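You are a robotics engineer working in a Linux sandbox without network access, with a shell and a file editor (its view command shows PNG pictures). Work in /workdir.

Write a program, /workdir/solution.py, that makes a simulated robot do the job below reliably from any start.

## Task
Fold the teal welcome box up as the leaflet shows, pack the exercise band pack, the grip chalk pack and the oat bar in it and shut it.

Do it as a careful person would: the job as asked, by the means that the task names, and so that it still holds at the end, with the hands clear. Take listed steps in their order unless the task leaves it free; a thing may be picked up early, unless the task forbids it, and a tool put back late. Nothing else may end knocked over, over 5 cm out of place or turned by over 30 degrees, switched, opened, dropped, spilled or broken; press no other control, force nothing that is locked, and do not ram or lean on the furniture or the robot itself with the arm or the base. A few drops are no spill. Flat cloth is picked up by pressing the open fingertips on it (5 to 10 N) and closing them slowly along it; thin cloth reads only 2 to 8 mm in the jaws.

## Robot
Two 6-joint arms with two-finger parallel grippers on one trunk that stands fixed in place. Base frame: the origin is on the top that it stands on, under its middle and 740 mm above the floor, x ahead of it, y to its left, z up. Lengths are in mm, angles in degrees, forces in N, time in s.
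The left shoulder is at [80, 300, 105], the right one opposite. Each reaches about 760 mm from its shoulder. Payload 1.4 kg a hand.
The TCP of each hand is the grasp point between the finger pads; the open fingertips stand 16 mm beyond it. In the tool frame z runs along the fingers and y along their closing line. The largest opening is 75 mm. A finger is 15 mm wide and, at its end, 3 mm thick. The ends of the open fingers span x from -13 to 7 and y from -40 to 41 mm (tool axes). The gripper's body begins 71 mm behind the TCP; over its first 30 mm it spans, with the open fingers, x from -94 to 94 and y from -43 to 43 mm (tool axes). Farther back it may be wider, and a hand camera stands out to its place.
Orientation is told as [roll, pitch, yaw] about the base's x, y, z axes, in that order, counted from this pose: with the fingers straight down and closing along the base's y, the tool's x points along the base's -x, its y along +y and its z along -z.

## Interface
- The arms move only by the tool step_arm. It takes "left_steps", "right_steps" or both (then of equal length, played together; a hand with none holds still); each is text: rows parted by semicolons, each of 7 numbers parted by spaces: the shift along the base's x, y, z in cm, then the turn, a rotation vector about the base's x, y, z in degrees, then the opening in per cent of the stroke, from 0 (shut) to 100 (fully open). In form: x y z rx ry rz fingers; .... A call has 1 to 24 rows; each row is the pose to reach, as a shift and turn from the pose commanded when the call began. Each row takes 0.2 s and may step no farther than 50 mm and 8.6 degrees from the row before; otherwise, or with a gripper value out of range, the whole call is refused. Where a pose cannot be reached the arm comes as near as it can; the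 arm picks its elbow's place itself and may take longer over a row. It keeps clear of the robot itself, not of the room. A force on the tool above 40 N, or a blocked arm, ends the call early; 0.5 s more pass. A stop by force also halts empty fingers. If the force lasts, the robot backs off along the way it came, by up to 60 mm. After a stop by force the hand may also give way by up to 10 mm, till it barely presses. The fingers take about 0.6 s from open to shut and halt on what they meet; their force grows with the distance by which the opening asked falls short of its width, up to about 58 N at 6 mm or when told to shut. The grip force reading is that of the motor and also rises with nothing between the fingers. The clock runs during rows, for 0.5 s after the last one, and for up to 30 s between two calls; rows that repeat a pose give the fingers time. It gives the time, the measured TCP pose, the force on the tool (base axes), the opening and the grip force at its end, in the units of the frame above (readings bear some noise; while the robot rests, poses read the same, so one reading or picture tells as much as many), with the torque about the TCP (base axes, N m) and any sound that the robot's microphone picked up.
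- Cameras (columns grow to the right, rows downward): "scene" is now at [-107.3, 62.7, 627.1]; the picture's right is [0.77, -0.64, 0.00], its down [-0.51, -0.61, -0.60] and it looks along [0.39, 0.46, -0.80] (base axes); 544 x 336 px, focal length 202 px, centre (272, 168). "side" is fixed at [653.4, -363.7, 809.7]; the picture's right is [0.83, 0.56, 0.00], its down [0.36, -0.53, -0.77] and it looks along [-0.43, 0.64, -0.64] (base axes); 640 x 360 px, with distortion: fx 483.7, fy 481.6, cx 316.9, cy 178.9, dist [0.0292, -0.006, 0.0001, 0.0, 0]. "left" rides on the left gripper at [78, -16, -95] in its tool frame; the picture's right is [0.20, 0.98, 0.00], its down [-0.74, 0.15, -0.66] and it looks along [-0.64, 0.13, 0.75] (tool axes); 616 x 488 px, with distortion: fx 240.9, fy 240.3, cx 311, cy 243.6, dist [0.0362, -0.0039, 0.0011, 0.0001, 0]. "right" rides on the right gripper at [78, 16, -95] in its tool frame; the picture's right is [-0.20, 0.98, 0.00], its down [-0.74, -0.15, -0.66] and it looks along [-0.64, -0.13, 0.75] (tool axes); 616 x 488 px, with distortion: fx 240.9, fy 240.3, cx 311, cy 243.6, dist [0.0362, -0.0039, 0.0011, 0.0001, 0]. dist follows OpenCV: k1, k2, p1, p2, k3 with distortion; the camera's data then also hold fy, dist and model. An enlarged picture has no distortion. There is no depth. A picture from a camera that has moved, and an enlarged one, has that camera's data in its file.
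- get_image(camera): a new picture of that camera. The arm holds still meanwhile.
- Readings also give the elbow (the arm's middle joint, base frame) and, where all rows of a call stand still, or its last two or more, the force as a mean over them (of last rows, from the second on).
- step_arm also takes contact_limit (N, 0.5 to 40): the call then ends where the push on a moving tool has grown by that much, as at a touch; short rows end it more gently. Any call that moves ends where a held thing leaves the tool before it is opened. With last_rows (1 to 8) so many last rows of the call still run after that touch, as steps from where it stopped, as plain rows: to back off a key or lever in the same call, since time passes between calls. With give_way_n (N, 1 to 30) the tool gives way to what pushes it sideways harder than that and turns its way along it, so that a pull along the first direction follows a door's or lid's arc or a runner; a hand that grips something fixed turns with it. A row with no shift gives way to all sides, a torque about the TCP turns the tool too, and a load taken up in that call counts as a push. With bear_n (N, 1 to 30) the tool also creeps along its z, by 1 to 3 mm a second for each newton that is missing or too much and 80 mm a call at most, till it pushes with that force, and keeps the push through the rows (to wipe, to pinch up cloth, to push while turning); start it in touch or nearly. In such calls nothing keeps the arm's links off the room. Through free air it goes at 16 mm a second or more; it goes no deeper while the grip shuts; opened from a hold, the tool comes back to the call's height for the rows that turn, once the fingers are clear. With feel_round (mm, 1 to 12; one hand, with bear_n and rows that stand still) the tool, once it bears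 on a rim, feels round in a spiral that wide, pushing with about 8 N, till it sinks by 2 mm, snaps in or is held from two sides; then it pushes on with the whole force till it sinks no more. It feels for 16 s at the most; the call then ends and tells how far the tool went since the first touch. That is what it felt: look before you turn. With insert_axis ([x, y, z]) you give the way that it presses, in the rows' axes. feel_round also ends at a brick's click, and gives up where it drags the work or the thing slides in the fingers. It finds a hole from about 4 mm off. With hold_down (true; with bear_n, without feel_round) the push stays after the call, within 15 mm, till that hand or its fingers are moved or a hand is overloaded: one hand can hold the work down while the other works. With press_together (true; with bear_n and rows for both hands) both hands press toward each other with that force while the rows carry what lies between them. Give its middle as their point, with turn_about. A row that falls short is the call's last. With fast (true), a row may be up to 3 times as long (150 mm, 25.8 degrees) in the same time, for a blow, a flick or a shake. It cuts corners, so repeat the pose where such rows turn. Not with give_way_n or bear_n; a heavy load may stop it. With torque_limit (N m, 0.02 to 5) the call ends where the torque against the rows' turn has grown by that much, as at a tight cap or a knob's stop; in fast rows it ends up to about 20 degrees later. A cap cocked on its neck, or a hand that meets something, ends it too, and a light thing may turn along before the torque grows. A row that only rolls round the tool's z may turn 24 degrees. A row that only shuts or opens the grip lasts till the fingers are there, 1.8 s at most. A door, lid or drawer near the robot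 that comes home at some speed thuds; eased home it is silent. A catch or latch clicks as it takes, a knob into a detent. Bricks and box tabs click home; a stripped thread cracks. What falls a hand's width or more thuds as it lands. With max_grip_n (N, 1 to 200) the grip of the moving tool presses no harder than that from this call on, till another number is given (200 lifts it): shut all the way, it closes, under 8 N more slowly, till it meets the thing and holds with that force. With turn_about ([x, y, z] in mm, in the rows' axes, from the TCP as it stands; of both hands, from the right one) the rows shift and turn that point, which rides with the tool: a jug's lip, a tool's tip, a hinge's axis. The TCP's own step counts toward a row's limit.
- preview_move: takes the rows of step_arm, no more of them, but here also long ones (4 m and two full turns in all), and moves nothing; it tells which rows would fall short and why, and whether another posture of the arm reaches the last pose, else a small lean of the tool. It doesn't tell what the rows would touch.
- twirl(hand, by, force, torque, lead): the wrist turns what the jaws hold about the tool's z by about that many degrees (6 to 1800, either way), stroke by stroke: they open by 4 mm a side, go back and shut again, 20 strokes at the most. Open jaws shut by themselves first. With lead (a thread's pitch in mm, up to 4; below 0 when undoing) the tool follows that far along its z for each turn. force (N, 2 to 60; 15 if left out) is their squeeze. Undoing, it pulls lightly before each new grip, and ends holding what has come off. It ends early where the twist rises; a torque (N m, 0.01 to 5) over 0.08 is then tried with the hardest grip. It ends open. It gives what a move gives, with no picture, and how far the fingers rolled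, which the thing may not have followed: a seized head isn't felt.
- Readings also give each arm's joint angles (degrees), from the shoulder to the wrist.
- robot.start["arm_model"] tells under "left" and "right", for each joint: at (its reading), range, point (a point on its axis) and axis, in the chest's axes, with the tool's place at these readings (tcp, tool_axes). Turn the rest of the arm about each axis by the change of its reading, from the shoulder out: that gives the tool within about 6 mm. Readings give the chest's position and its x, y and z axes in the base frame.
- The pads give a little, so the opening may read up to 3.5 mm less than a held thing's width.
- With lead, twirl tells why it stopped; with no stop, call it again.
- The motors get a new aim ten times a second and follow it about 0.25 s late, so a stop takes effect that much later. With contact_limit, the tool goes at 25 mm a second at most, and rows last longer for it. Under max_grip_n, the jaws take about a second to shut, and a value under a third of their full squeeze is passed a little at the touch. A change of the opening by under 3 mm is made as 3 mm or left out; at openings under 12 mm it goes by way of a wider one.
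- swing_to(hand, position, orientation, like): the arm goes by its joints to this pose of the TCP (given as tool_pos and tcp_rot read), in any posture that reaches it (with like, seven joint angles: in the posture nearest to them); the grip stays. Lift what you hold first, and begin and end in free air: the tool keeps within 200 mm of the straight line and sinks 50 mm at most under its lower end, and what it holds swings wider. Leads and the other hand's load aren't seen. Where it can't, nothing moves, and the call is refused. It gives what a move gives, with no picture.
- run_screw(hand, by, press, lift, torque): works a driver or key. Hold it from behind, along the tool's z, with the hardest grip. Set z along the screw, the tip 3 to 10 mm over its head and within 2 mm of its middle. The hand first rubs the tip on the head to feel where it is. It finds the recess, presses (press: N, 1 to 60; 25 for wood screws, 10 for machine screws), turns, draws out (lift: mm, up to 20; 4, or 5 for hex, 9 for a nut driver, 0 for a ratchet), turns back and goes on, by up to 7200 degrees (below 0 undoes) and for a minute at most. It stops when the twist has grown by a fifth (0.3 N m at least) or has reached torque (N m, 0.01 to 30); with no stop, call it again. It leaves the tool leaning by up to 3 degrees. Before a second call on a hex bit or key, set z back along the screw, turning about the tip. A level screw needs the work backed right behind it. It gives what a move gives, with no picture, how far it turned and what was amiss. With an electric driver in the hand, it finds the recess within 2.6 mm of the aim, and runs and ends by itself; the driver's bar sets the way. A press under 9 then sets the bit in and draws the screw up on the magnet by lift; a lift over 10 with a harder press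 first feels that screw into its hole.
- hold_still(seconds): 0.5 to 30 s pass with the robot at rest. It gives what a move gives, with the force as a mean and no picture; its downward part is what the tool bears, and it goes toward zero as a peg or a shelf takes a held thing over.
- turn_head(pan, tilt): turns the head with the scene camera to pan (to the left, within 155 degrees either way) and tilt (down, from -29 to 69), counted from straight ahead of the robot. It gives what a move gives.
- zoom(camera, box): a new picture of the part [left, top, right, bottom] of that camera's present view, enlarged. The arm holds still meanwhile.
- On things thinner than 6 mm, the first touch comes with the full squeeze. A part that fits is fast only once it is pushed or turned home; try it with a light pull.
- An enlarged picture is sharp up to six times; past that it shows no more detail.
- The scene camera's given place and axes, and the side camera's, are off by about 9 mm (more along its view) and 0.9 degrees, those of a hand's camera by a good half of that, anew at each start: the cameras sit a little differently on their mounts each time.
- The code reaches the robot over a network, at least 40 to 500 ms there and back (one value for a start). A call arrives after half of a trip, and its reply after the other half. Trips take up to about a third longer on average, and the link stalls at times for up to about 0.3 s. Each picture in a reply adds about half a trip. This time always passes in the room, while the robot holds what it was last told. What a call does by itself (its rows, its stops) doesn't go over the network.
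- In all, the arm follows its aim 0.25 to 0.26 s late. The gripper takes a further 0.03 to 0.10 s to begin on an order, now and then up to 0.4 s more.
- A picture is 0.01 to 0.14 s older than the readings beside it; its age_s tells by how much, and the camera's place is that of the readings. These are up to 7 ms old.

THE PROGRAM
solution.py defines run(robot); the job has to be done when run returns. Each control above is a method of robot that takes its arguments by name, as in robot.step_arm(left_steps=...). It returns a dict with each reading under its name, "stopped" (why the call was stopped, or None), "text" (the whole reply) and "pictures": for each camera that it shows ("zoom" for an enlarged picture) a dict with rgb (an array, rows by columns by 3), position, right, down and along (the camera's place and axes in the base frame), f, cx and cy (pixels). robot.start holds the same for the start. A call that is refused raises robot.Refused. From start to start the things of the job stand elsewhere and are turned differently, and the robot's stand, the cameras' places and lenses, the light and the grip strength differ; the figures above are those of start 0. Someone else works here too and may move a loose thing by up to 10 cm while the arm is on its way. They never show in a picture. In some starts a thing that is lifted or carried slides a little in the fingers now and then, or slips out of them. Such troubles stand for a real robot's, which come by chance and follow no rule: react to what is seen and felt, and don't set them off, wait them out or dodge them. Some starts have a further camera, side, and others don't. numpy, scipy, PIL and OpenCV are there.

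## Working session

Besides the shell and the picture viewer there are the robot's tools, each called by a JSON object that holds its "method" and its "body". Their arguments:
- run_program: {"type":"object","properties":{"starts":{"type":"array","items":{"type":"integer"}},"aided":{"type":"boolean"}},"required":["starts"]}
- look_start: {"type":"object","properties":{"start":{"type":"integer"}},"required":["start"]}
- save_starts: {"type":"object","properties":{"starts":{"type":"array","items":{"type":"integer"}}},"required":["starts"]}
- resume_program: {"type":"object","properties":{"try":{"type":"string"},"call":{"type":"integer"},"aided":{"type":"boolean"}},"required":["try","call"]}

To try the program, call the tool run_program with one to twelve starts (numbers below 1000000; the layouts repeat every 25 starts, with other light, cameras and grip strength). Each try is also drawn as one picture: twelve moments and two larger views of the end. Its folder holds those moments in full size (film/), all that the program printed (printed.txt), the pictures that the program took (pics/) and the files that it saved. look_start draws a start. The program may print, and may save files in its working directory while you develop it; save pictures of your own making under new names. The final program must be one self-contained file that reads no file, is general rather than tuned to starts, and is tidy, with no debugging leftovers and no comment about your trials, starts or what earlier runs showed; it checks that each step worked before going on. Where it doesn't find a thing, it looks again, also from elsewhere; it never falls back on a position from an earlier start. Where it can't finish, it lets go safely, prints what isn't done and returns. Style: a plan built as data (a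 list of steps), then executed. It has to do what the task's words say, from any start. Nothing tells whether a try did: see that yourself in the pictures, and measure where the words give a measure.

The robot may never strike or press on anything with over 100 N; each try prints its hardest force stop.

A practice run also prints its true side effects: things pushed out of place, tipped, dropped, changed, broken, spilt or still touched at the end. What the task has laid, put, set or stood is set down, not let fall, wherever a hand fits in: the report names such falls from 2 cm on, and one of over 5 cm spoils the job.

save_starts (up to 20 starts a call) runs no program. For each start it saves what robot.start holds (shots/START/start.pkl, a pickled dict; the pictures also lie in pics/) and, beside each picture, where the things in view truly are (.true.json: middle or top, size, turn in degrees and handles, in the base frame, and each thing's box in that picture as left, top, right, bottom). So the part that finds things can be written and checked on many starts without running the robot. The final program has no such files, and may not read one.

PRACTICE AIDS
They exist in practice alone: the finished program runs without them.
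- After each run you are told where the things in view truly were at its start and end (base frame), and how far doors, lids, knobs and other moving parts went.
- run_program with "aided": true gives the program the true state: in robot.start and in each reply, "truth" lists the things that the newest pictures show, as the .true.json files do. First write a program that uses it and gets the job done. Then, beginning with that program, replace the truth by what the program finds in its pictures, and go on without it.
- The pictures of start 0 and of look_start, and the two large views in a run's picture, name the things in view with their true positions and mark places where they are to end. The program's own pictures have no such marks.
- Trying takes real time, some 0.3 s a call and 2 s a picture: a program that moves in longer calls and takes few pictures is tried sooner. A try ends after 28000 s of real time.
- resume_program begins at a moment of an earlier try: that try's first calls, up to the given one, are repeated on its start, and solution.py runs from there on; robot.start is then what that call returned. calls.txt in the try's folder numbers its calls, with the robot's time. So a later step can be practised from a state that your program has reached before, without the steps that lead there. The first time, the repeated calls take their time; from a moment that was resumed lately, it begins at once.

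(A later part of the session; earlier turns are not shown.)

```bash
cd /workdir; cat src/a_geom.py src/b_arm.py
```

```text
from functools import lru_cache
from itertools import product

import cv2
import numpy as np
from scipy.optimize import least_squares
from scipy.spatial.transform import Rotation

HANDS = ("left", "right")
SIGN = {"left": 1, "right": -1}
EX, EY, EZ = np.eye(3)
DOWN = np.diag([-1.0, 1.0, -1.0])


class Trouble(Exception):
    """A step did not work."""


# ------------------------------------------------------------------ geometry

def vec(*a):
    return np.array(a, float)


def unit(v):
    v = np.asarray(v, float)
    return v / np.linalg.norm(v)


def rot(v):
    """Rotation matrix of a rotation vector in degrees."""
    return cv2.Rodrigues(np.radians(np.asarray(v, float)))[0]


def rotvec(R):
    return np.degrees(Rotation.from_matrix(R).as_rotvec())


def rot_z(a):
    return rot([0, 0, a])


def sind(a):
    return np.sin(np.radians(a))


def cosd(a):
    return np.cos(np.radians(a))


def heading(v):
    return np.degrees(np.arctan2(v[1], v[0]))


def wrap(a):
    return (a + 180) % 360 - 180


def frame(z, y):
    """Tool axes with the fingers along z, closing as nearly along y as can be."""
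    z, y = unit(z), np.asarray(y, float)
    y = unit(y - z * (y @ z))
    return np.column_stack([np.cross(y, z), y, z])


def pointing(azimuth, tilt, roll):
    """Tool axes: the fingers lean by tilt toward azimuth. At roll 0 they close in the plane of that lean,
    with the camera to the right of it."""
    return rot_z(azimuth) @ rot([0, -tilt, 0]) @ rot_z(90 + roll) @ DOWN


def project(cam, P):
    d = np.asarray(P, float) - cam["position"]
    z = np.maximum(d @ cam["along"], 1.0)
    x, y = d @ cam["right"] / z, d @ cam["down"] / z
    if cam.get("dist") is not None:
        k1, k2, p1, p2, _ = cam["dist"]
        r2 = np.minimum(x * x + y * y, 4.0)
        k = 1 + k1 * r2 + k2 * r2 * r2
        x, y = x * k + 2 * p1 * x * y + p2 * (r2 + 2 * x * x), y * k + p1 * (r2 + 2 * y * y) + 2 * p2 * x * y
    return np.stack([cam["cx"] + cam["f"] * x, cam["cy"] + cam.get("fy", cam["f"]) * y], -1)


def cam_axes(cam):
    return np.column_stack([cam["right"], cam["down"], cam["along"]])


def placed(cam, p, A):
    return dict(cam, position=p, right=A[:, 0], down=A[:, 1], along=A[:, 2])


def shifted(cam, x):
    """The camera moved by x[:3] and turned by x[3:6], in base axes."""
    return placed(cam, cam["position"] + x[:3], rot(x[3:6]) @ cam_axes(cam))


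def sample(img, uv):
    uv = uv.astype(np.float32) - 0.5
    return cv2.remap(img, uv[..., 0], uv[..., 1], cv2.INTER_LINEAR, borderValue=(np.nan,) * 3)


# ---------------------------------------------------------------------- arms

JOINTS = [0, 1, 3, 4, 5, 6]
TIP = 16.0
# Spread of an arm's unknown errors: camera mount, joint zeros, foot.
ARM_SPREAD = np.r_[[4.5] * 3, [0.4] * 3, 0.7, 0.7, 0.7, 2.2, 2, 2.5, 8, 2.5, 2.5, 0.4, 0.7, 0.3]
STIFFNESS = vec(80, 80, 80, 10, 10, 10)
SAG = vec(0, 0.05, 0.03, 0.26, 0.45, 0)      # degrees that a link yields to one N m
PLAY = vec(0.17, 0.04, 0.01, 0.07, 0.11, 0.1)
HAND_BALLS = np.array([[-3, 0, 4, 13], [-14, 0, -18, 22], [-20, 0, -45, 30], [-55, 0, -50, 30], [-43, 0, -115, 33], [-43, 0, -155, 34],
                       [90, 0, -111, 32], [45, 0, -118, 18], [10, 0, -120, 14], [-80, 0, -98, 20]]
                      + [[x, y, -73, 26] for x in (-12, -43, -74) for y in (-25, 25)], float)
POST_BALLS = np.array([[0, 0, 20, 50]] + [[-0.2 * z, 0, z, 28] for z in range(70, 500, 40)], float)


def room(a, b):
    """The least distance between two sets of balls."""
    return (np.linalg.norm(a[:, None, :3] - b[None, :, :3], axis=2) - a[:, None, 3] - b[None, :, 3]).min()


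class Arm:
    """One arm: its model, its measured errors and what it was last told."""

    def __init__(self, hand, start):
        m = start["arm_model"][hand]
        chest = np.round(np.array(start["chest position"]) / 5) * 5
        self.hand = hand
        self.at = np.array(m["at"])[JOINTS]
        self.lo, self.hi = (np.array(m["range"])[JOINTS] + [1.5, -1.5]).T
        self.points = np.array(m["point"])[JOINTS] + chest
        self.axes = np.array([unit(m["axis"][j]) for j in JOINTS])
        self.tcp = np.array(m["tcp"]) + chest
        self.tool = frame(m["tool_axes"][2], m["tool_axes"][1])
        cam = start["pictures"][hand]
        self.lens = {k: v for k, v in cam.items() if k != "rgb"}
        self.mount = self.tool.T @ (cam["position"] - self.tcp), self.tool.T @ cam_axes(cam)
        self.err = np.zeros(len(ARM_SPREAD))
        self.q = self.at.copy()          # joints as read
        self.aim = self.at.copy()        # joints as wanted
        self.told = self.at.copy()       # joints as commanded
        self.way = np.zeros(6)           # the way each joint last moved, -1 to 1
        self.lag = np.ones((2, 6))       # friction lag as a share of the usual one, for each way
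        self.grip = 100.0
        self.push = np.zeros(3)          # the force that the fingertips are to exert

    def chain(self, q):
        """Tool pose, joint points and joint axes of the faultless arm."""
        R, t, P, A = np.eye(3), np.zeros(3), [], []
        for point, axis, a in zip(self.points, self.axes, np.radians(q - self.at)):
            P.append(R @ point + t)
            A.append(R @ axis)
            R = R @ cv2.Rodrigues(axis * a)[0]
            t = P[-1] - R @ point
        return R @ self.tcp + t, R @ self.tool, np.array(P), np.array(A)

    def load(self, q):
        """Rough gravity torques at the joints."""
        pitch = q[1] + q[2] + q[3]
        elbow = 5.0 * sind(q[1] + q[2] - 13) + sind(pitch)
        return vec(0, elbow + 8.5 * sind(q[1]), elbow, sind(pitch) * (0.8 + sind(q[4])), -0.7 * cosd(pitch) * cosd(q[4]), 0)

    def pose(self, q=None, err=None, way=None):
        """Where the tool truly is at these joint readings."""
        q, e = self.q if q is None else q, self.err if err is None else err
        load = self.load(q)
        true = q + e[6:12] + SAG * (load - [0, 7, 5, 0, 0, 0])
        true[3] += 0.15 * np.tanh(8 * load[3])
        if way is not None:
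            true -= PLAY * way
        p, R = self.chain(true)[:2]
        B = rot(e[15:18])
        return B @ (p - self.points[0]) + self.points[0] + e[12:15], B @ R

    def tip(self, q=None):
        """The point between the fingertips, and the tool's axes."""
        p, R = self.pose(q)
        return p + R[:, 2] * TIP, R

    def camera(self, q=None, err=None, way=None):
        e = self.err if err is None else err
        p, R = self.pose(q, e, way)
        return p + R @ (self.mount[0] + e[:3]), R @ rot(e[3:6]) @ self.mount[1]

    def solve(self, p, R, q=None, turn_weight=150.0):
        """Joint readings that bring the fingertips to a pose, and by how much they miss it."""
        q = np.array(self.aim if q is None else q)
        w = np.r_[1, 1, 1, [turn_weight] * 3]
        for _ in range(40):
            at, A = self.tip(q)
            miss = np.r_[p - at, cv2.Rodrigues(R @ A.T)[0].ravel()] * w
            if np.abs(miss).max() < 0.05:
                break
            t, A, points, axes = self.chain(q)
            jac = np.vstack([np.cross(axes, t + A[:, 2] * TIP - points).T, axes.T]) * w[:, None]
            slope = jac.T @ miss
            jac[:, ((q <= self.lo) & (slope < 0)) | ((q >= self.hi) & (slope > 0))] = 0
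            step = np.degrees(np.linalg.solve(jac.T @ jac + 10 * np.eye(6), jac.T @ miss))
            if np.abs(step).max() < 0.003:
                break
            q = np.clip(q + step * min(1, 20 / np.abs(step).max()), self.lo, self.hi)
        return q, np.linalg.norm(miss)

    def reach(self, p, R):
        """Like solve, but from a natural posture instead of the present one."""
        yaw = heading(p - 190 * R[:, 2] - self.points[0])
        q = vec(yaw * self.axes[0][2], 10, 100, 60, 90, 0)
        roll = wrap(heading(rot_z(-yaw) @ R[:, 1]) - 90) * self.axes[5][2]
        q[5] = np.clip(roll, -110, 110)
        return self.solve(np.asarray(p, float), R, q)

    def spheres(self, q):
        """Balls (x, y, z, radius) that roughly fill the hand, and those that fill the arm up to the forearm."""
        p, R, P, A = self.chain(q)
        hand = [[*(p + R @ ball[:3]), ball[3]] for ball in HAND_BALLS]
        hand += [[*P[3], 38], [*(P[4] + A[4] * 20 * np.sign(A[4] @ (P[4] - P[5]))), 38]]
        limbs = [[*(P[0] * [1, 1, 0] + [0, 0, 45]), 42]]
        limbs += [[*(P[1] + (P[2] - P[1]) * t), 37] for t in np.linspace(0, 1, 7)]
        limbs += [[*(P[2] + (P[3] - P[2]) * t), 35] for t in (0.2, 0.4, 0.6, 0.8)]
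        return np.array(hand), np.array(limbs)

    def friction(self, q):
        """The usual lag of each joint behind its command."""
        shoulder, elbow = np.abs(self.load(q)[1:3])
        return vec(0.5, 0.45 + 0.1 * shoulder, 0.6 + 0.1 * elbow, 0.92, 0.95, 0.97)

    def command(self, q, way, push):
        """The joints to command so that the arm stands at q and its fingertips exert push."""
        p, R, points, axes = self.chain(q)
        torque = np.cross(axes, p + R[:, 2] * TIP - points) @ push / 1000
        return q + np.degrees(torque / STIFFNESS) + way * self.friction(q) * np.where(way > 0, self.lag[1], self.lag[0])

    def give(self):
        """The matrix of how far the fingertips yield to one newton."""
        p, R, points, axes = self.chain(self.aim)
        levers = np.cross(axes, p + R[:, 2] * TIP - points)
        return levers.T @ (levers / STIFFNESS[:, None]) / 1000

    def learn(self, moved):
        """Refine the friction lag from where a free move came to rest."""
        lag = (self.told - self.q) * self.way / self.friction(self.q)
        for j in np.nonzero((np.abs(moved) > 1.5) & (np.abs(self.way) > 0.99) & (np.abs(lag - 1) < 0.9))[0]:
            k = int(self.way[j] > 0)
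            gap = lag[j] - self.lag[k, j]
            self.lag[k, j] += 0.3 * gap
            self.lag[1 - k, j] += 0.1 * gap

    def line(self, poses, step=25.0, turn=6.0):
        """Rows (joints, opening, push) along straight lines through poses (p, R[, opening[, push]])."""
        q, grip, push, rows = self.aim, self.grip, self.push, []
        p, R = self.tip(q)
        for goal in poses:
            grip = goal[2] if len(goal) > 2 and goal[2] is not None else grip
            before, push = push, np.array(goal[3] if len(goal) > 3 else (0, 0, 0), float)
            dp, dr = goal[0] - p, rotvec(goal[1] @ R.T)
            n = int(max(np.linalg.norm(dp) / step, np.linalg.norm(dr) / turn) * 0.999) + 1
            for k in range(1, n + 1):
                q, miss = self.solve(p + dp * k / n, rot(dr * k / n) @ R, q, 40.0)
                if miss > 12:
                    raise Trouble(f"the {self.hand} arm does not reach {np.round(goal[0])}")
                rows.append((q, grip, before + (push - before) * k / n))
            p, R = goal[:2]
        return rows

    def arc(self, goal, grip=None, start=None):
        """Rows that turn all joints evenly to the goal's joints."""
        start = self.aim if start is None else start
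        ends = [self.chain(start + (goal - start) * k / 6)[:2] for k in range(7)]
        n = max(max(np.linalg.norm(b[0] - a[0]) / 36, np.linalg.norm(rotvec(b[1] @ a[1].T)) / 6.5)
                for a, b in zip(ends, ends[1:]))
        n = int(6 * n) + 1
        return [(start + (goal - start) * k / n, self.grip if grip is None else grip, np.zeros(3)) for k in range(1, n + 1)]


class Body:
    """The robot: plays joint rows on both arms and keeps the newest readings."""

    def __init__(self, robot):
        self.robot = robot
        self.arms = {h: Arm(h, robot.start) for h in HANDS}
        self.reply = robot.start
        self.heard = ""

    def note(self, reply):
        self.reply = reply
        self.heard += reply["text"].lower()
        for h, arm in self.arms.items():
            arm.q = np.array(reply[h + "_joint angles"])[JOINTS]
        return reply

    def gap(self, hand):
        return self.reply[hand + "_finger_gap"]

    def clearance(self, hand, q, other=None):
        """Room between an arm at joints q and the rest of the robot."""
        mate = self.arms["right" if hand == "left" else "left"]
        own, limbs = self.arms[hand].spheres(q)
        rest = np.vstack([*mate.spheres(mate.aim if other is None else other), POST_BALLS])
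        return min(room(own, limbs[:7]), room(np.vstack([own, limbs]), rest))

    def play(self, free=False, **rows):
        """Play rows, each joint led by its friction lag, and let the joints settle. With free, nothing is being touched."""
        options = {k: rows.pop(k) for k in list(rows) if k not in HANDS}
        n = max(len(r) for r in rows.values())
        last = {h: (self.arms[h].aim, self.arms[h].told, self.arms[h].way) for h in rows}
        began = {h: self.arms[h].aim for h in rows}
        plan = []
        for k in range(n):
            goal, parts = {}, 1
            for h, r in rows.items():
                arm, (q0, told0, way) = self.arms[h], last[h][:3]
                q, grip, push = r[min(k, len(r) - 1)]
                way = np.clip(way + (q - q0) / 0.12, -1, 1)
                goal[h] = (q, arm.command(q, way, push), way, grip, push)
                (p0, R0), (p1, R1) = arm.chain(told0)[:2], arm.chain(goal[h][1])[:2]
                parts = max(parts, int(max(np.linalg.norm(p1 - p0) / 47, np.linalg.norm(rotvec(R1 @ R0.T)) / 8.3)) + 1)
            for i in range(1, parts + 1):
                plan.append({h: (*(a + (b - a) * i / parts for a, b in zip(last[h][:2], goal[h][:2])), *goal[h][2:])
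                             for h in rows})
            last = goal
        plan += plan[-1:] * (3 if free else 2)
        for k in range(0, len(plan), 24):
            part, text = plan[k:k + 24], {}
            for h in rows:
                arm = self.arms[h]
                p0, R0 = arm.chain(arm.told)[:2]
                poses = [(*arm.chain(row[h][1])[:2], row[h][3]) for row in part]
                text[h + "_steps"] = "; ".join(
                    " ".join(f"{v:.3f}" for v in (*(p - p0) / 10, *rotvec(R @ R0.T), np.clip(g, 0, 100))) for p, R, g in poses)
            reply = self.note(self.robot.step_arm(**text, **options))
            stopped = reply["stopped"] or ("out of reach" if "out of reach" in reply["text"] else None)
            for h in rows:
                arm = self.arms[h]
                arm.aim, arm.told, arm.way, arm.grip, arm.push = part[-1][h]
                if stopped:
                    arm.aim, arm.told, arm.way, arm.push = arm.q.copy(), arm.q.copy(), np.zeros(6), np.zeros(3)
            if reply["stopped"]:
                self.regain([h for h in HANDS if h not in rows])
            if stopped:
                return stopped
        if free:
            for h in rows:
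                self.arms[h].learn(self.arms[h].aim - began[h])
        return None

    def regain(self, hands):
        """A stop sets the command of an idle hand, too, to where it is: give it back its push."""
        for h in hands:
            arm = self.arms[h]
            arm.told, arm.way = arm.q.copy(), np.zeros(6)
            push, arm.push = arm.push, np.zeros(3)
            if np.linalg.norm(push) > 0.5:
                self.play(**{h: [(arm.aim, arm.grip, push * part) for part in (0.4, 0.7, 1)]})

    def anchor(self, hand):
        """Command a free hand to where it is, so that no error of the relative steps is carried along."""
        arm = self.arms[hand]
        q = arm.q.copy()
        try:
            self.note(self.robot.swing_to(hand=hand, position=list(self.reply[hand + "_tool_pos"]),
                                          orientation=list(self.reply[hand + "_tcp_rot"]), like=list(self.reply[hand + "_joint angles"])))
        except self.robot.Refused:
            return
        arm.aim, arm.told, arm.way = q, q.copy(), np.zeros(6)

    def trim(self, *hands, within=1.2):
        """Nudge free hands that came to rest off their aim."""
        for _ in range(3):
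            rows = {}
            for h in hands:
                arm = self.arms[h]
                off = arm.aim - arm.q
                if np.linalg.norm(arm.tip(arm.aim)[0] - arm.tip()[0]) > within or np.abs(off).max() > 1.0:
                    for j in np.nonzero((off * arm.way > 0.08) & (np.abs(arm.way) > 0.99))[0]:
                        k = int(arm.way[j] > 0)
                        arm.lag[k, j] = min(2.0, arm.lag[k, j] + abs(off[j]) / arm.friction(arm.q)[j])
                    arm.way = np.where(np.abs(off) > 0.08, np.sign(off), 0.5 * arm.way)
                    rows[h] = [(arm.aim, arm.grip, arm.push)]
            if not rows:
                return
            self.play(**rows)
```

```bash
cd /workdir; cat src/c_vis.py
```

```text
# ----------------------------------------------------------------- the blank
# Box axes: origin under the middle of the floor, x toward the lid, z up.

EAR = [(57.5, 85), (57.5, 130.5), (61, 134.2), (94, 134.2), (108.5, 109.5), (109.5, 85)]
FRONT_EAR = [(-x, y) for x, y in EAR]
WING = [(114.5, 77.2), (117, 87), (123, 96), (132, 105), (143, 114), (160, 125), (193, 125), (210, 77.2)]
NOTCH = [(-101, 0), (-102.5, 5.5), (-106, 9.3), (-111.5, 11)]
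TUCK_END = [(216, 72), (250, 72), (259, 69.6), (265.6, 63), (268, 54), (268, 0)]
HALF_OUTLINE = [
    NOTCH + [(-111.5, 85)] + FRONT_EAR[:0:-1],
    [(-55.5, 136), (-55.5, 146.3), (-51.5, 146.3), (-48.5, 208), (-39, 208)], [(-18, 208), (18, 208)],
    [(39, 208), (48.5, 208), (51.5, 146.3), (55.5, 146.3), (55.5, 136)],
    EAR[1:], WING[1:] + [(216, 77.2)] + TUCK_END,
    [(-17, 79), (-17, 83.6), (-39.5, 83.6), (-39.5, 79), (-17, 79)],
    [(17, 79), (39.5, 79), (39.5, 83.6), (17, 83.6), (17, 79)]]


def box_panels():
    """Each panel's parent, a point on its crease, the crease's axis, and its outline in the flat blank."""
    def both(half):
        return half + [(x, -y) for x, y in half[::-1] if y]

    panels = {"floor": (None, (0, 0), EY, both([(-54, 88.3), (54, 88.3)])),
              "front": ("floor", (-54, 0), EY, both(NOTCH + [(-111.5, 85), (-54, 85)])),
              "back": ("floor", (54, 0), -EY, both([(54, 85), (112.2, 85)])),
              "lid": ("back", (112.2, 0), -EY, both([(112.2, 77.2), (216, 77.2)])),
              "tuck": ("lid", (216, 0), -EY, both(TUCK_END))}
    for h, s in SIGN.items():
        for name, parent, outline in (
                ("front ear", "front", FRONT_EAR), ("back ear", "back", EAR), ("wing", "lid", WING),
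                ("wall", "floor", [(-55.5, 88.3), (-55.5, 146.3), (55.5, 146.3), (55.5, 88.3)]),
                ("top", h + " wall", [(-51.5, 146.3), (-51.5, 153.1), (51.5, 153.1), (51.5, 146.3)]),
                ("inner", h + " top", [(-51.5, 153.1), (-48.5, 208), (48.5, 208), (51.5, 153.1)])):
            panels[f"{h} {name}"] = (parent, (0, s * outline[0][1]), s * EX, [(x, s * y) for x, y in outline])
    return panels


PANELS = box_panels()


def panel_pose(name, folds):
    """The turn and shift that take a panel from the flat blank to where it is with creases bent by folds."""
    parent, point, axis, _ = PANELS[name]
    if parent is None:
        return np.eye(3), np.zeros(3)
    (A, t), R, pivot = panel_pose(parent, folds), rot(axis * folds.get(name, 0)), vec(*point, 1.5)
    return A @ R, A @ (pivot - R @ pivot) + t


def on_panel(name, folds, *P):
    R, t = panel_pose(name, folds)
    return R @ vec(*P) + t


def flat_outline():
    """Points along the cut edges of the flat blank, with their outward normals."""
    points, normals = [], []
    for line in HALF_OUTLINE:
        for a, b in zip(np.array(line, float), np.array(line[1:], float)):
            n, t = max(1, round(np.linalg.norm(b - a) / 5)), unit(b - a)
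            for k in range(n):
                for s in (1, -1):
                    points.append([*((a + (b - a) * (k + 0.5) / n) * [1, s]), 3])
                    normals.append([-t[1], t[0] * s, 0])
    return np.array(points), np.array(normals)


FLAT_POINTS, FLAT_NORMALS = flat_outline()


def panel_rims():
    """Each panel's mask, and points round both its faces with their outward normals and whether the edge is cut."""
    masks, rims = {}, {}
    for name, (_, _, _, outline) in PANELS.items():
        outline = np.array(outline, float)
        masks[name] = cv2.fillPoly(np.zeros((1200, 1200), np.uint8), [np.round(outline * 2 + 600).astype(np.int32)], 1)
        turning = np.sign(cv2.contourArea(outline.astype(np.float32), True))
        rim = []
        for a, b in zip(outline, np.roll(outline, -1, 0)):
            n, t = max(1, round(np.linalg.norm(b - a) / 5)), unit(b - a) * turning
            rim += [[*(a + (b - a) * (k + 0.5) / n), z, t[1], -t[0], 0] for k in range(n) for z in (0, 3)]
        rims[name] = np.array(rim)
    return masks, rims


MASKS, RIMS = panel_rims()
OUTSIDE = {name: cv2.distanceTransform(1 - mask, cv2.DIST_L2, 5) / 2 for name, mask in MASKS.items()}


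@lru_cache
def hand_points(hand, gap):
    """Points on a hand's surface, in tool axes from the fingertips. A finger is a triangle with its straight edge at +x."""
    def block(*spans):
        return np.stack(np.meshgrid(*[np.linspace(a, b, int((b - a) / 12) + 2) for a, b in spans]), -1).reshape(-1, 3)

    fingers = []
    for z in (0, 5, 10, 16, 22, 29, 36, 44, 52, 60, 68, 78):
        wide, thick = np.interp(z, (0, 8, 52, 68), (5, 13, 60, 93)), np.interp(z, (0, 20, 30, 65), (2.5, 5.5, 9, 27))
        fingers += [(x, s * (gap / 2 + y), -z) for s in (1, -1) for y in (0, thick) for x in np.linspace(-wide, 7, int(wide / 12) + 2)]
    motor = [(31 * cosd(a) - 43, 31 * sind(a), -z) for a in range(0, 360, 24) for z in range(110, 215, 13)]
    side = -18 * SIGN[hand]
    stalk = [(x, side * x / 85 + y, x / 12 - z) for x in range(-10, 80, 10) for y in (-6, 6) for z in (132, 143)]
    return np.vstack([fingers, block((-93, 7), (-45, 45), (-103, -79)), block((-92, -70), (-17, 17), (-127, -110)), motor,
                      stalk, block((74, 106), (side - 15, side + 15), (-143, -111))])


def card_room(points, folds):
    """The least distance from points in box axes to the card."""
    least = np.inf
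    for name in PANELS:
        R, t = panel_pose(name, folds)
        P = (points - t) @ R
        inside = np.clip(P[:, :2], -299, 299)
        u, v = (inside * 2 + 600.5).astype(int).T
        least = min(least, np.hypot(OUTSIDE[name][v, u] + np.abs(P[:, :2] - inside).max(1), P[:, 2] - 1.5).min() - 1.5)
    return least


def first_card(origin, points, poses):
    """For rays through points: how far along each the first card lies (1 at the point), and whether it shows a face."""
    near, face = np.full(len(points), np.inf), np.zeros(len(points), bool)
    for name, (R, t) in poses.items():
        o, d = (origin - t) @ R, (points - origin) @ R
        for z in (0, 3):
            s = (z - o[2]) / np.where(np.abs(d[:, 2]) < 1e-6, 1e-6, d[:, 2])
            u, v = np.clip((o[:2] + s[:, None] * d[:, :2]) * 2 + 600.5, 0, 1199).astype(int).T
            hit = (MASKS[name][v, u] > 0) & (s > 0) & (s < near)
            near[hit], face[hit] = s[hit], (o[2] > 1.5) == (z == 3)
    return near, face


def rim_points(folds, chosen=None):
    """The rim points of the folded box and their normals and tangents, all or only the chosen."""
    parts = []
    for name, rim in RIMS.items():
        R, t = panel_pose(name, folds)
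        parts.append(np.hstack([rim[:, :3] @ R.T + t, rim[:, 3:] @ R.T, np.cross(EZ, rim[:, 3:]) @ R.T]))
    parts = np.vstack(parts)
    return np.split(parts if chosen is None else parts[chosen], 3, axis=1)


RIM_PANEL = np.array([name for name, rim in RIMS.items() for _ in rim])


def seen_rims(cam, folds, balls):
    """Which rim points show as an edge of the teal, with no ball of the arms before them."""
    poses, origin = {name: panel_pose(name, folds) for name in PANELS}, cam["position"]
    P, N, T = rim_points(folds)
    rays = (P - origin) / np.linalg.norm(P - origin, axis=1)[:, None]
    out = np.cross(rays, T)
    slant = (out * N).sum(1)
    out *= (np.sign(slant) / np.linalg.norm(out, axis=1))[:, None]
    near, face = first_card(origin, P - N * 1.0, poses)
    seen = face & (np.abs(near - 1) < 0.002) & first_card(origin, P - out * 3, poses)[1]
    for step in (0.9, 1.8):
        seen &= ~first_card(origin, P + out * step, poses)[1]
    for *middle, radius in balls:
        d = vec(*middle) - origin
        along = rays @ d
        seen &= (d @ d - along ** 2 > (radius + 4) ** 2) | (along > np.linalg.norm(P - origin, axis=1) + radius)
    return np.nonzero(seen)[0]


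def teal_maps(rgb):
    """How teal each pixel is, whether it counts as card, and its brightness."""
    r, g, b = cv2.split(cv2.GaussianBlur(rgb.astype(np.float32), (0, 0), 0.7))
    total, teal = r + g + b + 12, (g + b) / 2 - r
    card = (2 * teal / total > 0.27) & ((b - g) / total < 0.2) & ((g - b) / total < 0.13)
    return teal, card.astype(np.float32), total / 3


def find_edges(maps, cam, P, N, T, span):
    """For outline points P with normals N and tangents T, the nearest place across the outline where the card ends."""
    teal, card, light = maps
    uv = project(cam, P)
    t = project(cam, P + T * 0.5) - uv
    n = np.column_stack([t[:, 1], -t[:, 0]])
    n /= np.linalg.norm(n, axis=1)[:, None] + 1e-9
    n *= np.sign(((project(cam, P + N * 0.5) - uv) * n).sum(1))[:, None]
    d = P - cam["position"]
    ok = (d @ cam["along"] > 0.45 * np.linalg.norm(d, axis=1)) & (uv > 2).all(1) & (uv < vec(*teal.shape[::-1]) - 2).all(1)
    s = np.arange(-span - 3, span + 3.1, 0.5)
    grid = np.where(ok[:, None, None], uv[:, None] + n[:, None] * s[None, :, None], 0)
    T, C, L = sample(teal, grid), sample(card, grid) > 0.5, sample(light, grid)
    hit = np.zeros(C.shape, bool)
    hit[:, 6:-7] = C[:, 6:-7] & ~C[:, 7:-6] & C[:, 2:-11] & ~C[:, 10:-3]
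    nearest = np.where(hit, np.abs(s), 1e3).argmin(1)
    ok &= hit.any(1)
    off = np.zeros(len(P))
    for i in np.nonzero(ok)[0]:
        j = nearest[i]
        a = T[i, j - 6:j + 8]
        half = (a[:4].mean() + a[-4:].min()) / 2
        k = np.argmax(a < half)
        hidden = a[-4:].min() > -3 and L[i, j + 6] < 0.8 * L[i, j - 5]
        if np.isnan(a).any() or hidden or k == 0:
            ok[i] = False
        else:
            off[i] = s[j - 7 + k] + 0.5 * (a[k - 1] - half) / (a[k - 1] - a[k])
    return ok, uv + n * off[:, None], n


def fit_outline(cam, place, spread, spans):
    """Fit a picture to the flat blank. place(x) gives the camera in box axes for parameters x.

    Returns x, its information matrix, and the count of outline points that agree."""
    maps, x, spread = teal_maps(cam["rgb"]), np.zeros(len(spread)), np.asarray(spread, float)
    for span in spans:
        ok, found, n = find_edges(maps, place(x), FLAT_POINTS, FLAT_NORMALS, np.cross(EZ, FLAT_NORMALS), span)

        def miss(x):
            return ((project(place(x), FLAT_POINTS[ok]) - found[ok]) * n[ok]).sum(1)

        scale = max(0.5, span / 5)
        for _ in range(4):
            r = miss(x)
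            jac = np.column_stack([(miss(x + d) - r) / 0.01 for d in np.eye(len(x)) * 0.01])
            w = 1 / (1 + (r / scale) ** 2) / scale ** 2 / (4 if span > 6 else 1)
            info = jac.T @ (jac * w[:, None])
            x = x - np.linalg.solve(info + np.diag(spread ** -2), jac.T @ (w * r) + x / spread ** 2)
    return x, info, int((np.abs(miss(x)) < 1).sum())


def fit_box(cam, box, folds, spread, balls, spans):
    """Fit the box's place and the angles of the creases named in spread to a picture.

    Returns the place, the angles, their standard errors, and for each panel the rim points that agree and that should show."""
    maps, names = teal_maps(cam["rgb"]), list(spread)[1:]
    spread = np.r_[spread["box"], [spread[n] for n in names]]
    x = np.zeros(len(spread))

    def state(x):
        return in_box(cam, box + x[:3]), {**folds, **{n: folds.get(n, 0) + v for n, v in zip(names, x[3:])}}

    for span in spans:
        view, bent = state(x)
        R = rot_z(-box[2] - x[2])
        seen = seen_rims(view, bent, np.column_stack([(balls[:, :3] - [*(box + x[:3])[:2], 0]) @ R.T, balls[:, 3]]))
        ok, found, n = find_edges(maps, view, *rim_points(bent, seen), span)

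        def miss(x):
            view, bent = state(x)
            return ((project(view, rim_points(bent, seen[ok])[0]) - found[ok]) * n[ok]).sum(1)

        scale = max(0.7, span / 5)
        jac = np.column_stack([(miss(x + d) - miss(x)) / 0.01 for d in np.eye(len(x)) * 0.01])
        for _ in range(4):
            r = miss(x)
            w = 1 / (1 + (r / scale) ** 2) / scale ** 2 / 4
            info = jac.T @ (jac * w[:, None]) + np.diag(spread ** -2.0)
            x = x - np.linalg.solve(info, jac.T @ (w * r) + x / spread ** 2)
    agree = RIM_PANEL[seen[ok][np.abs(miss(x)) < 1.5]]
    errors = dict(zip(["x", "y", "yaw"] + names, np.sqrt(np.diag(np.linalg.inv(info)))))
    return box + x[:3], state(x)[1], errors, {name: ((agree == name).sum(), (RIM_PANEL[seen] == name).sum()) for name in PANELS}


def in_box(cam, box):
    """The camera in the axes of a box that stands at (x, y, yaw)."""
    R = rot_z(-box[2])
    return placed(cam, R @ (cam["position"] - [box[0], box[1], 0]), R @ cam_axes(cam))


def search_blank(cam):
    """Rough (x, y, yaw) of the flat blank: the turn and shift that best cover the teal on the table."""
    cell, x0, y0, n = 4.0, -200.0, -400.0, (190, 290)
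    X, Y = np.meshgrid(x0 + cell * np.arange(n[0]), y0 + cell * np.arange(n[1]), indexing="ij")
    uv = project(cam, np.dstack([X, Y, X * 0 + 3]))
    teal, card, light = (np.nan_to_num(sample(m, uv)) for m in teal_maps(cam["rgb"]))
    evidence = (card - (teal < -0.12 * light)).astype(np.float32)
    half = np.array([p for line in HALF_OUTLINE[:6] for p in line], float)
    shape = np.vstack([half, half[::-1] * [1, -1]])
    best, r = (0, None), 76
    padded = np.pad(evidence, r)
    for yaw in range(-180, 180, 3):
        model = np.zeros((2 * r + 1, 2 * r + 1), np.float32)
        cv2.fillPoly(model, [np.round((shape @ rot_z(yaw)[:2, :2].T)[:, ::-1] / cell + r).astype(np.int32)], 1)
        score = cv2.matchTemplate(padded, 2 * model - cv2.dilate(model, np.ones((9, 9))), cv2.TM_CCORR) / model.sum()
        i, j = np.unravel_index(score.argmax(), score.shape)
        if score[i, j] > best[0]:
            best = (score[i, j], vec(x0 + cell * i, y0 + cell * j, yaw))
    return best[1] if best[0] > 0.45 else None


def search_box(cam, box, folds):
    """Rough (x, y, yaw) of a partly folded box that has been moved: where its silhouette best covers the teal."""
    card = teal_maps(cam["rgb"])[1].astype(np.uint8)
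    outlines = [np.array([on_panel(name, folds, *p, 1.5) for p in panel[3]]) for name, panel in PANELS.items()]

    def overlap(place):
        shape, view = np.zeros_like(card), in_box(cam, place)
        for outline in outlines:
            cv2.fillPoly(shape, [np.round(project(view, outline) - 0.5).astype(np.int32)], 1)
        return (shape & card).sum() / ((shape | card).sum() + 1)

    for step, turn in ((45, 20), (20, 12), (9, 5), (4, 2)):
        box = max((box + vec(*k) * [step, step, turn] for k in product(range(-2, 3), repeat=3)), key=overlap)
    return box


def find_edge(cam):
    """The x of the table's far edge, where the colour steps along most of a line; or None."""
    xs = np.arange(240.0, 460)
    X, Y = np.meshgrid(xs, np.arange(-400.0, 401, 10), indexing="ij")
    uv = project(cam, np.dstack([X, Y, X * 0]))
    light = np.log(sample(cv2.GaussianBlur(cam["rgb"].astype(np.float32), (0, 0), 0.6), uv) + 8)
    light[sample(cv2.dilate(teal_maps(cam["rgb"])[1], np.ones((5, 5))), uv) > 0] = np.nan
    step = np.ma.median(np.ma.masked_invalid(np.linalg.norm(light[10:] - light[:-10], axis=2)), axis=1).filled(0)
    step = np.convolve(step, np.ones(7) / 7, "same")
    return xs[5 + step.argmax()] if step.max() > 0.3 else None


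def find_tip(cam, p, R, side):
    """The pixel of the apex of one open finger, seen against something lighter."""
    red = cv2.GaussianBlur(cam["rgb"][..., 0].astype(np.float32), (0, 0), 0.6)
    origin = project(cam, p + R @ [0, 39 * side, TIP])
    d = unit(origin - project(cam, p + R @ [0, 40 * side, -4])) * cam["f"] / 135
    across = vec(-d[1], d[0])
    A, B = np.meshgrid(np.arange(-26, 22, 0.1), np.arange(-22, 22, 0.1), indexing="ij")
    patch = np.nan_to_num(sample(red, origin + A[..., None] * d + B[..., None] * across))
    back, finger = np.median(patch[200:]), np.percentile(patch[:60], 8)
    dark = cv2.morphologyEx((patch < (finger + back) / 2).astype(np.uint8), cv2.MORPH_OPEN, np.ones((9, 9)))
    labels = cv2.connectedComponents(dark)[1]
    root = labels[:5][labels[:5] > 0]
    if not len(root) or back < 1.4 * finger:
        return None
    blob = labels == np.bincount(root).argmax()
    i = np.nonzero(blob.any(1))[0].max()
    if not 70 < i < 440 or blob[i - 20].sum() > 100:
        return None
    return origin + A[i, 0] * d + (B[0, 0] + 0.1 * np.nonzero(blob[i - 20:i - 5])[1].mean()) * across
```

```bash
cd /workdir; cat src/d_cal.py src/e_act.py
```

```text
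# --------------------------------------------------------------- calibration

APEX = vec(4.5, 39, 16.8)
HEAD_SPREAD = vec(7, 7, 11, 0.6, 0.6, 0.6)
# How far back, up and outward a hand may go at the ends of a swing.
LIFTS = [(0, 30, 0), (0, 60, 0), (0, 0, 60), (50, 30, 0), (0, 100, 0), (0, 60, 60), (70, 30, 70), (0, 100, 100), (0, 150, 0), (0, 150, 100)]
SPANS = (45, 35, 25, 16, 10, 6, 4, 3, 3)


class Eyes(Body):
    """The cameras, and the errors of cameras and arms as measured on the flat blank."""

    def __init__(self, robot):
        super().__init__(robot)
        self.head_err = np.zeros(6)
        self.head = {k: v for k, v in robot.start["pictures"]["scene"].items() if k != "rgb"}
        self.head_size = vec(*robot.start["pictures"]["scene"]["rgb"].shape[1::-1])
        self.places = []      # (x, y, yaw) of the blank, each time it lay somewhere new
        self.views = []
        self.tips = {}        # for each hand, its camera and the pixels of its fingertips in several pictures
        self.edge = None      # the x of the table's far edge
        self.leeway = 40      # the room that a swing keeps
        self.box = None
        self.folds = {}       # the angle of each crease
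        self.shown = {}       # for each panel, the rim points that agreed in the newest picture and that should have

    def head_camera(self, given, err=None):
        e, A = self.head_err if err is None else err, cam_axes(given)
        return given["position"] + A @ e[:3], A @ rot(e[3:])

    def face(self, point):
        """Turn the head toward a point and return its whole picture."""
        d = point - vec(-120, 0, 620)
        self.note(self.robot.turn_head(pan=float(heading(d)), tilt=float(min(68, heading([np.hypot(*d[:2]), -d[2]])))))
        given = self.robot.get_image(camera="scene")["pictures"]["scene"]
        self.head = {k: v for k, v in given.items() if k != "rgb"}
        return placed(given, *self.head_camera(given))

    def close_up(self, point, half):
        """An enlarged head picture that reaches about half to each side of a point."""
        cam = placed(self.head, *self.head_camera(self.head))
        size = self.head_size * min(0.5, half * cam["f"] / ((point - cam["position"]) @ cam["along"]) / self.head_size[0])
        middle = np.clip(project(cam, point), size, self.head_size - size)
        given = self.robot.zoom(camera="scene", box=[int(v) for v in (*(middle - size), *(middle + size))])["pictures"]["zoom"]
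        return dict(placed(given, *self.head_camera(given)), given={k: v for k, v in given.items() if k != "rgb"})

    def hand_view(self, hand, box=None):
        arm = self.arms[hand]
        if box is None:
            given = self.robot.get_image(camera=hand)["pictures"][hand]
        else:
            given = self.robot.zoom(camera=hand, box=box)["pictures"]["zoom"]
        return placed(given, *arm.camera(way=arm.way))

    def see_tips(self, hand):
        """Measure where the open fingertips stand in the hand's own camera."""
        arm, lens = self.arms[hand], self.arms[hand].lens
        cam = placed(self.hand_view(hand, [int(lens["cx"] + d) if i % 2 == 0 else int(lens["cy"] + d)
                                           for i, d in enumerate((-125, -110, 125, 88))]), *arm.mount)
        found = [find_tip(cam, np.zeros(3), np.eye(3), side) for side in (1, -1)]
        if found[0] is not None and found[1] is not None and abs(np.linalg.norm(found[0] - found[1]) / cam["f"] - 0.575) < 0.08:
            del cam["rgb"]
            self.tips.setdefault(hand, (cam, []))[1].append(found)

    def add_view(self, source, cam, spread=(10, 10, 10, 3, 3, 3)):
        """Measure a camera's place against the flat blank and keep it for adjust."""
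        start = in_box(cam, self.box)
        x, info, agree = fit_outline(cam, lambda x: shifted(start, x), spread, SPANS)
        if agree < 70:
            return False
        found = shifted(start, x)
        floor = np.diag(vec(0.5, 0.5, 0.5, 0.12, 0.12, 0.12) ** 2) * (0.05 if source == "scene" else 1)
        weight = np.linalg.cholesky(np.linalg.inv(np.linalg.inv(info + 1e-3 * np.eye(6)) + floor)).T
        state = cam["given"] if source == "scene" else (self.arms[source].q, self.arms[source].way)
        self.views.append((source, state, len(self.places) - 1, found["position"], cam_axes(found), weight))
        return True

    def adjust(self):
        """Find the errors of head and arms, and the blank's places, that best explain all views."""
        n = len(ARM_SPREAD)
        spread = np.r_[HEAD_SPREAD, ARM_SPREAD, ARM_SPREAD]
        known = {}

        def split(x):
            e = x[:len(spread)] * spread
            return {"scene": e[:6], "left": e[6:6 + n], "right": e[6 + n:]}, x[len(spread):].reshape(-1, 3)

        def miss(x):
            errs, places = split(x)
            out = [x[:len(spread)]]
            for i, (source, state, k, p, A, weight) in enumerate(self.views):
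                key = (i, errs[source].tobytes(), places[k].tobytes())
                if key not in known:
                    at, axes = (self.head_camera(state, errs[source]) if source == "scene"
                                else self.arms[source].camera(state[0], errs[source], state[1]))
                    R = rot_z(-places[k][2])
                    turn = np.degrees(cv2.Rodrigues(R @ axes @ A.T)[0].ravel())
                    known[key] = weight @ np.r_[R @ (at - [*places[k][:2], 0]) - p, turn]
                out.append(known[key])
            for hand, (cam, found) in self.tips.items():
                e, (p, A) = errs[hand], self.arms[hand].mount
                seen = project(placed(cam, p + e[:3], rot(e[3:6]) @ A), [APEX, APEX * [1, -1, 1]])
                out.append(((seen - np.median(found, 0)) * 135 / cam["f"] / 0.3).ravel())
            return np.concatenate(out)

        x = np.r_[np.r_[self.head_err, self.arms["left"].err, self.arms["right"].err] / spread, np.ravel(self.places)]
        x = least_squares(miss, x, max_nfev=4).x
        fit = least_squares(miss, x, loss="soft_l1", f_scale=3, max_nfev=8)
        errs, places = split(fit.x)
        self.head_err, self.places, self.box = errs["scene"], list(places), places[-1].copy()
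        for h in HANDS:
            self.arms[h].err = errs[h]
        return fit

    def to_base(self, *P):
        """A point given in box axes."""
        return rot_z(self.box[2]) @ vec(*P).ravel() + [self.box[0], self.box[1], 0]

    def find_blank(self):
        """Find the flat blank and the table's edge with the head camera, and take the blank as lying in a new place."""
        near = vec(170, 200, 0) if self.box is None else vec(200, self.box[1] / 2, 0)
        for point in (near, vec(200, 150, 0), vec(200, -50, 0), vec(150, 350, 0)):
            cam = self.face(point)
            box = search_blank(cam)
            if box is None:
                continue
            self.box = box
            self.places.append(box)
            if not self.add_view("scene", self.close_up(self.to_base(50, 0, 0), 330)):
                self.places.pop()
                continue
            self.adjust()
            self.edge = find_edge(placed(cam, *self.head_camera(self.head))) or self.edge
            if self.edge:
                return
        raise Trouble("the flat box and the table's edge are not to be seen")

    def observe(self, spread=None, guesses=({},), place=(8, 8, 3), at=(30, 0, 25), half=270):
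        """Measure the box's place, and the creases named in spread, with the head camera.

        Each guess gives angles from which a fit starts; the fit that agrees best with the picture is taken."""
        balls = np.vstack([part for arm in self.arms.values() for part in arm.spheres(arm.q)])
        box, spread = self.box, {"box": place, **(spread or {})}
        for _ in range(3):
            cam = self.close_up(rot_z(box[2]) @ at + [*box[:2], 0], half)
            fits = [fit_box(cam, box, {**self.folds, **guess}, spread, balls, SPANS[2:]) for guess in guesses]
            fit = max(fits, key=lambda fit: np.sum(list(fit[3].values()), 0) @ [1.85, -0.85])
            agree, due = np.sum(list(fit[3].values()), 0)
            seen(self, fit, spread, fits)
            if agree > max(25, 0.45 * due):
                self.box, self.folds, _, self.shown = fit
                return
            box = search_box(self.face(vec(*box[:2], 30)), box, {**self.folds, **guesses[0]})
        raise Trouble("the box is not to be seen as it should be")

    def postures(self, hand, count):
        """A number of well spread postures of an arm from which its camera sees much of the flat blank."""
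        arm, rng = self.arms[hand], np.random.default_rng(SIGN[hand] + 7)
        outline = FLAT_POINTS @ rot_z(self.box[2]).T + [*self.box[:2], 0]
        good = []
        for _ in range(4000):
            p = rng.uniform([170, -130, 60], [340, 190, 170]) * [1, SIGN[hand], 1]
            R = pointing(rng.uniform(-190, 40) * SIGN[hand], rng.uniform(0, 62), rng.uniform(-180, 180))
            cam = placed(arm.lens, p + R @ arm.mount[0], R @ arm.mount[1])
            u, v = project(cam, outline).T
            if ((u > 0) & (u < 2 * cam["cx"]) & (v > 0) & (v < cam["cy"] + 15)).sum() < 130 or cam["position"][2] < 100:
                continue
            q, miss = arm.reach(p + R[:, 2] * TIP, R)
            if miss < 0.5 and np.minimum(q - arm.lo, arm.hi - q).min() > 3 and min(self.clearance(hand, q), self.box_room(hand, q, 100)) > 45:
                good.append(q)
            if len(good) >= 80:
                break
        chosen = good[:1]
        while len(chosen) < min(count, len(good)):
            chosen.append(max(good, key=lambda q: min(np.linalg.norm((q - c) * [1.5, 1.5, 1, 1.5, 1.5, 0.7]) for c in chosen)))
        return chosen

    def survey(self, hand, count=12):
        """Look at the flat blank, and at the fingertips, from many postures of one arm."""
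        arm, chosen, taken = self.arms[hand], self.postures(hand, count), 0
        while chosen:
            q = chosen.pop(int(np.argmin([np.abs(c - arm.aim).max() for c in chosen])))
            if self.swing(hand, q, 100) is None and self.add_view(hand, self.hand_view(hand)):
                taken += 1
                if len(self.tips.get(hand, ((), ()))[1]) < 5:
                    self.see_tips(hand)
                if taken == 3:
                    self.adjust()
        if taken < 7 or hand not in self.tips:
            raise Trouble(f"the {hand} hand's camera does not show the flat box and the fingertips")
        self.adjust()

    def limb_room(self, hand, q, box):
        """Room between a wrist and forearm at joints q and a box that stands at (x, y, yaw)."""
        own, limbs = self.arms[hand].spheres(q)
        return card_room((np.vstack([own[-2:], limbs[-4:]])[:, :3] - [*box[:2], 0]) @ rot_z(box[2]), self.folds) - 36

    def box_room(self, hand, q, grip):
        """Room between an arm at joints q and the box or the table."""
        p, R = self.arms[hand].tip(q)
        points = hand_points(hand, 0.75 * grip) @ R.T + p
        least = np.where(points[:, 0] < (self.edge or np.inf) + 8, points[:, 2], 99).min()
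        if self.box is None:
            return least
        return min(least, card_room((points - [*self.box[:2], 0]) @ rot_z(self.box[2]), self.folds), self.limb_room(hand, q, self.box))

    def swing(self, hand, q, grip=None):
        """Go to joints q by the joints, arching the way as far as it takes to stay clear of the box and the robot."""
        arm, ways = self.arms[hand], []
        grip = arm.grip if grip is None else grip
        ends = [(arm.tip(joints)[0], self.box_room(hand, joints, g) - 2) for joints, g in ((arm.aim, arm.grip), (q, grip))]
        tight = min(15, *(self.clearance(hand, joints) - 1 for joints in (q, arm.aim)))

        def spare(joints, g):
            wanted = min(self.leeway, *(max(free, min(12, free + np.linalg.norm(arm.tip(joints)[0] - p) / 4)) for p, free in ends))
            return min(self.box_room(hand, joints, g) - wanted, self.clearance(hand, joints) - tight)

        def routes():
            drawn = [np.r_[joints[0], 5, 100, 72, 90, joints[5]] for joints in (arm.aim, q)]
            tucked = (q + arm.aim) / 2
            tucked[1:5] = 25, 72, 80, 90
            lifts = [vec(-back, out * SIGN[hand], up) for back, up, out in LIFTS]
            raised = [[arm.solve(p + lift, R, joints, 40.0)[0] for joints in (arm.aim, q) for p, R in [arm.tip(joints)]] for lift in lifts]
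            yield [arm.aim, q]
            for via, (first, last) in product(([], [tucked], drawn), raised):
                yield [arm.aim, first, *via, last, q]
            rng = np.random.default_rng(0)
            for _ in range(250):
                via = np.clip((q + arm.aim) / 2 + rng.normal(0, [25, 20, 25, 25, 20, 30]), arm.lo, arm.hi)
                if spare(via, max(grip, arm.grip)) > 0:
                    yield [arm.aim, raised[rng.integers(len(lifts))][0], via, raised[rng.integers(len(lifts))][1], q]

        for stations in routes():
            way = [row[0] for a, b in zip(stations, stations[1:]) for row in arm.arc(b, None, a)]
            rows = [(joints, arm.grip if k < len(way) // 2 else grip, np.zeros(3)) for k, joints in enumerate(way)]
            least = np.inf
            for k, (a, b) in enumerate(zip([arm.aim] + way, way)):
                wide = max(row[1] for row in rows[max(0, k - 3):k + 1])
                least = min(least, spare((a + b) / 2, wide), spare(b, wide))
                if ways and least < max(w[0] for w in ways):
                    break
            ways.append((least, rows))
            if least >= 0:
                break
        least, rows = max(ways, key=lambda way: way[0])
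        if least < 0: print('  tight swing', hand, least, [e[1] for e in ends], tight)
        if least < -10:
            raise Trouble(f"the {hand} arm finds no free way")
        return self.play(free=True, **{hand: rows})


# ------------------------------------------------------------------- motions

def press_spots():
    """Points of the flat blank that lie well inside its outline."""
    whole = cv2.morphologyEx(np.max(list(MASKS.values()), 0), cv2.MORPH_CLOSE, np.ones((15, 15)))
    inside = cv2.distanceTransform(whole, cv2.DIST_L2, 5) / 2
    return [vec(x, y) for x in range(-80, 250, 20) for y in range(-180, 181, 20) if inside[2 * y + 600, 2 * x + 600] > 22]


PRESS_SPOTS = press_spots()


def mirrored(A, side):
    """Tool axes as given, or for side -1 their mirror image."""
    return vec(1, side, 1)[:, None] * A * vec(1, side, 1)


class Hands(Eyes):
    """The basic motions."""

    side = 1

    def go(self, hand, p, R, grip=None):
        q, miss = self.arms[hand].reach(p, R)
        if miss > 8:
            raise Trouble(f"the {hand} arm does not reach {np.round(p)}")
        self.swing(hand, q, grip)

    def keyed(self, P, A, gap=None, push=(0, 0, 0)):
        """A pose for line, from a key in box axes. While side is -1, keys stand for their mirror image."""
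        mirror, B = vec(1, self.side, 1), rot_z(self.box[2])
        return self.to_base(P * mirror), B @ mirrored(A, self.side), None if gap is None else gap / 0.75, B @ (push * mirror)

    def felt(self, hand):
        """Where the fingertips are, in the axes of keyed."""
        return rot_z(-self.box[2]) @ (self.arms[hand].tip()[0] - [*self.box[:2], 0]) * [1, self.side, 1]

    def move(self, hand, *keys, step=20, **options):
        """Go along straight lines through keys: fingertips, axes and, if given, gap and push."""
        return self.play(**{hand: self.arms[hand].line([self.keyed(*key) for key in keys], step)}, **options)

    def go_to(self, hand, *key):
        self.go(hand, *self.keyed(*key)[:3])

    def park(self, *hands):
        for h in hands:
            self.go(h, vec(230, 335 * SIGN[h], 70), mirrored(pointing(-90, 0, 0), SIGN[h]))
            if np.abs(self.arms[h].q - self.arms[h].aim).max() > 1.2:
                print('ANCHOR',h,self.arms[h].q - self.arms[h].aim)
                self.anchor(h)

    def use(self, hand):
        """Take keys as meant for the left hand, and mirror them for the right."""
        self.side = SIGN[hand]

    def shove(self, goal):
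        """Press the flat blank with both hands and slide it to goal (x, y, yaw), if two good spots to press are found."""
        def spot(point, t, z=0):
            x, y, yaw = self.box + (goal - self.box) * t
            return rot_z(yaw) @ vec(*point, 0) + [x, y, z]

        def fits(hand, point):
            ways = [spot(point, t) for t in np.linspace(0, 1, 5)]
            return all(125 < x < self.edge - 33 and np.hypot(x - 60, y - 300 * SIGN[hand]) > 200 and -130 < y * SIGN[hand] < 400 for x, y, _ in ways)

        pairs = [(a, b) for a, b in product(*([p for p in PRESS_SPOTS if fits(h, p)] for h in HANDS))
                 if min((spot(a, t) - spot(b, t))[1] for t in (0, 1)) > 130 and np.linalg.norm(a - b) > 170]
        if not pairs:
            return False
        points = dict(zip(HANDS, max(pairs, key=lambda pair: np.linalg.norm(pair[0] - pair[1]))))
        n = int(max(np.linalg.norm(spot(p, 1) - spot(p, 0)) for p in points.values()) / 14) + 1
        axes = {h: mirrored(pointing(-90, 14, 0), SIGN[h]) for h in HANDS}
        for h in HANDS:
            self.go(h, spot(points[h], 0, 35), axes[h], 0)
        self.play(**{h: self.arms[h].line([(spot(p, 0, 10), axes[h]), (spot(p, 0, 1), axes[h], 0, -6 * EZ)], 8) for h, p in points.items()})
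        for k in range(0, n, 4):
            rows = {}
            for h, p in points.items():
                z, ts = self.arms[h].tip()[0][2], np.arange(k + 1, min(k + 4, n) + 1) / n
                rows[h] = self.arms[h].line([(spot(p, t, z), axes[h], 0, 4 * unit(spot(p, t) - spot(p, t - 0.01)) - 7 * EZ) for t in ts])
            if self.play(**rows):
                break
        self.play(**{h: self.arms[h].line([(p, axes[h]), (p + EZ * 50, axes[h])]) for h in HANDS for p in [self.arms[h].tip()[0]]})
        return True

    def lay_out(self, inside, within):
        """Slide the flat blank till it lies along the table's edge, with its middle so far inside of it."""
        for _ in range(12):
            self.find_blank()
            way = vec(self.edge - inside, 36, -90) - self.box
            way[2] = wrap(way[2])
            print(self.box, self.edge, self.robot.angles()[:40])
            if (np.abs(way) < within).all():
                return
            if not any(self.shove(self.box + way * part) for part in (1.1, 1, 0.8, 0.6, 0.4, 0.2)):
                break
            self.park(*HANDS)
        raise Trouble("the flat box does not slide into place")
```

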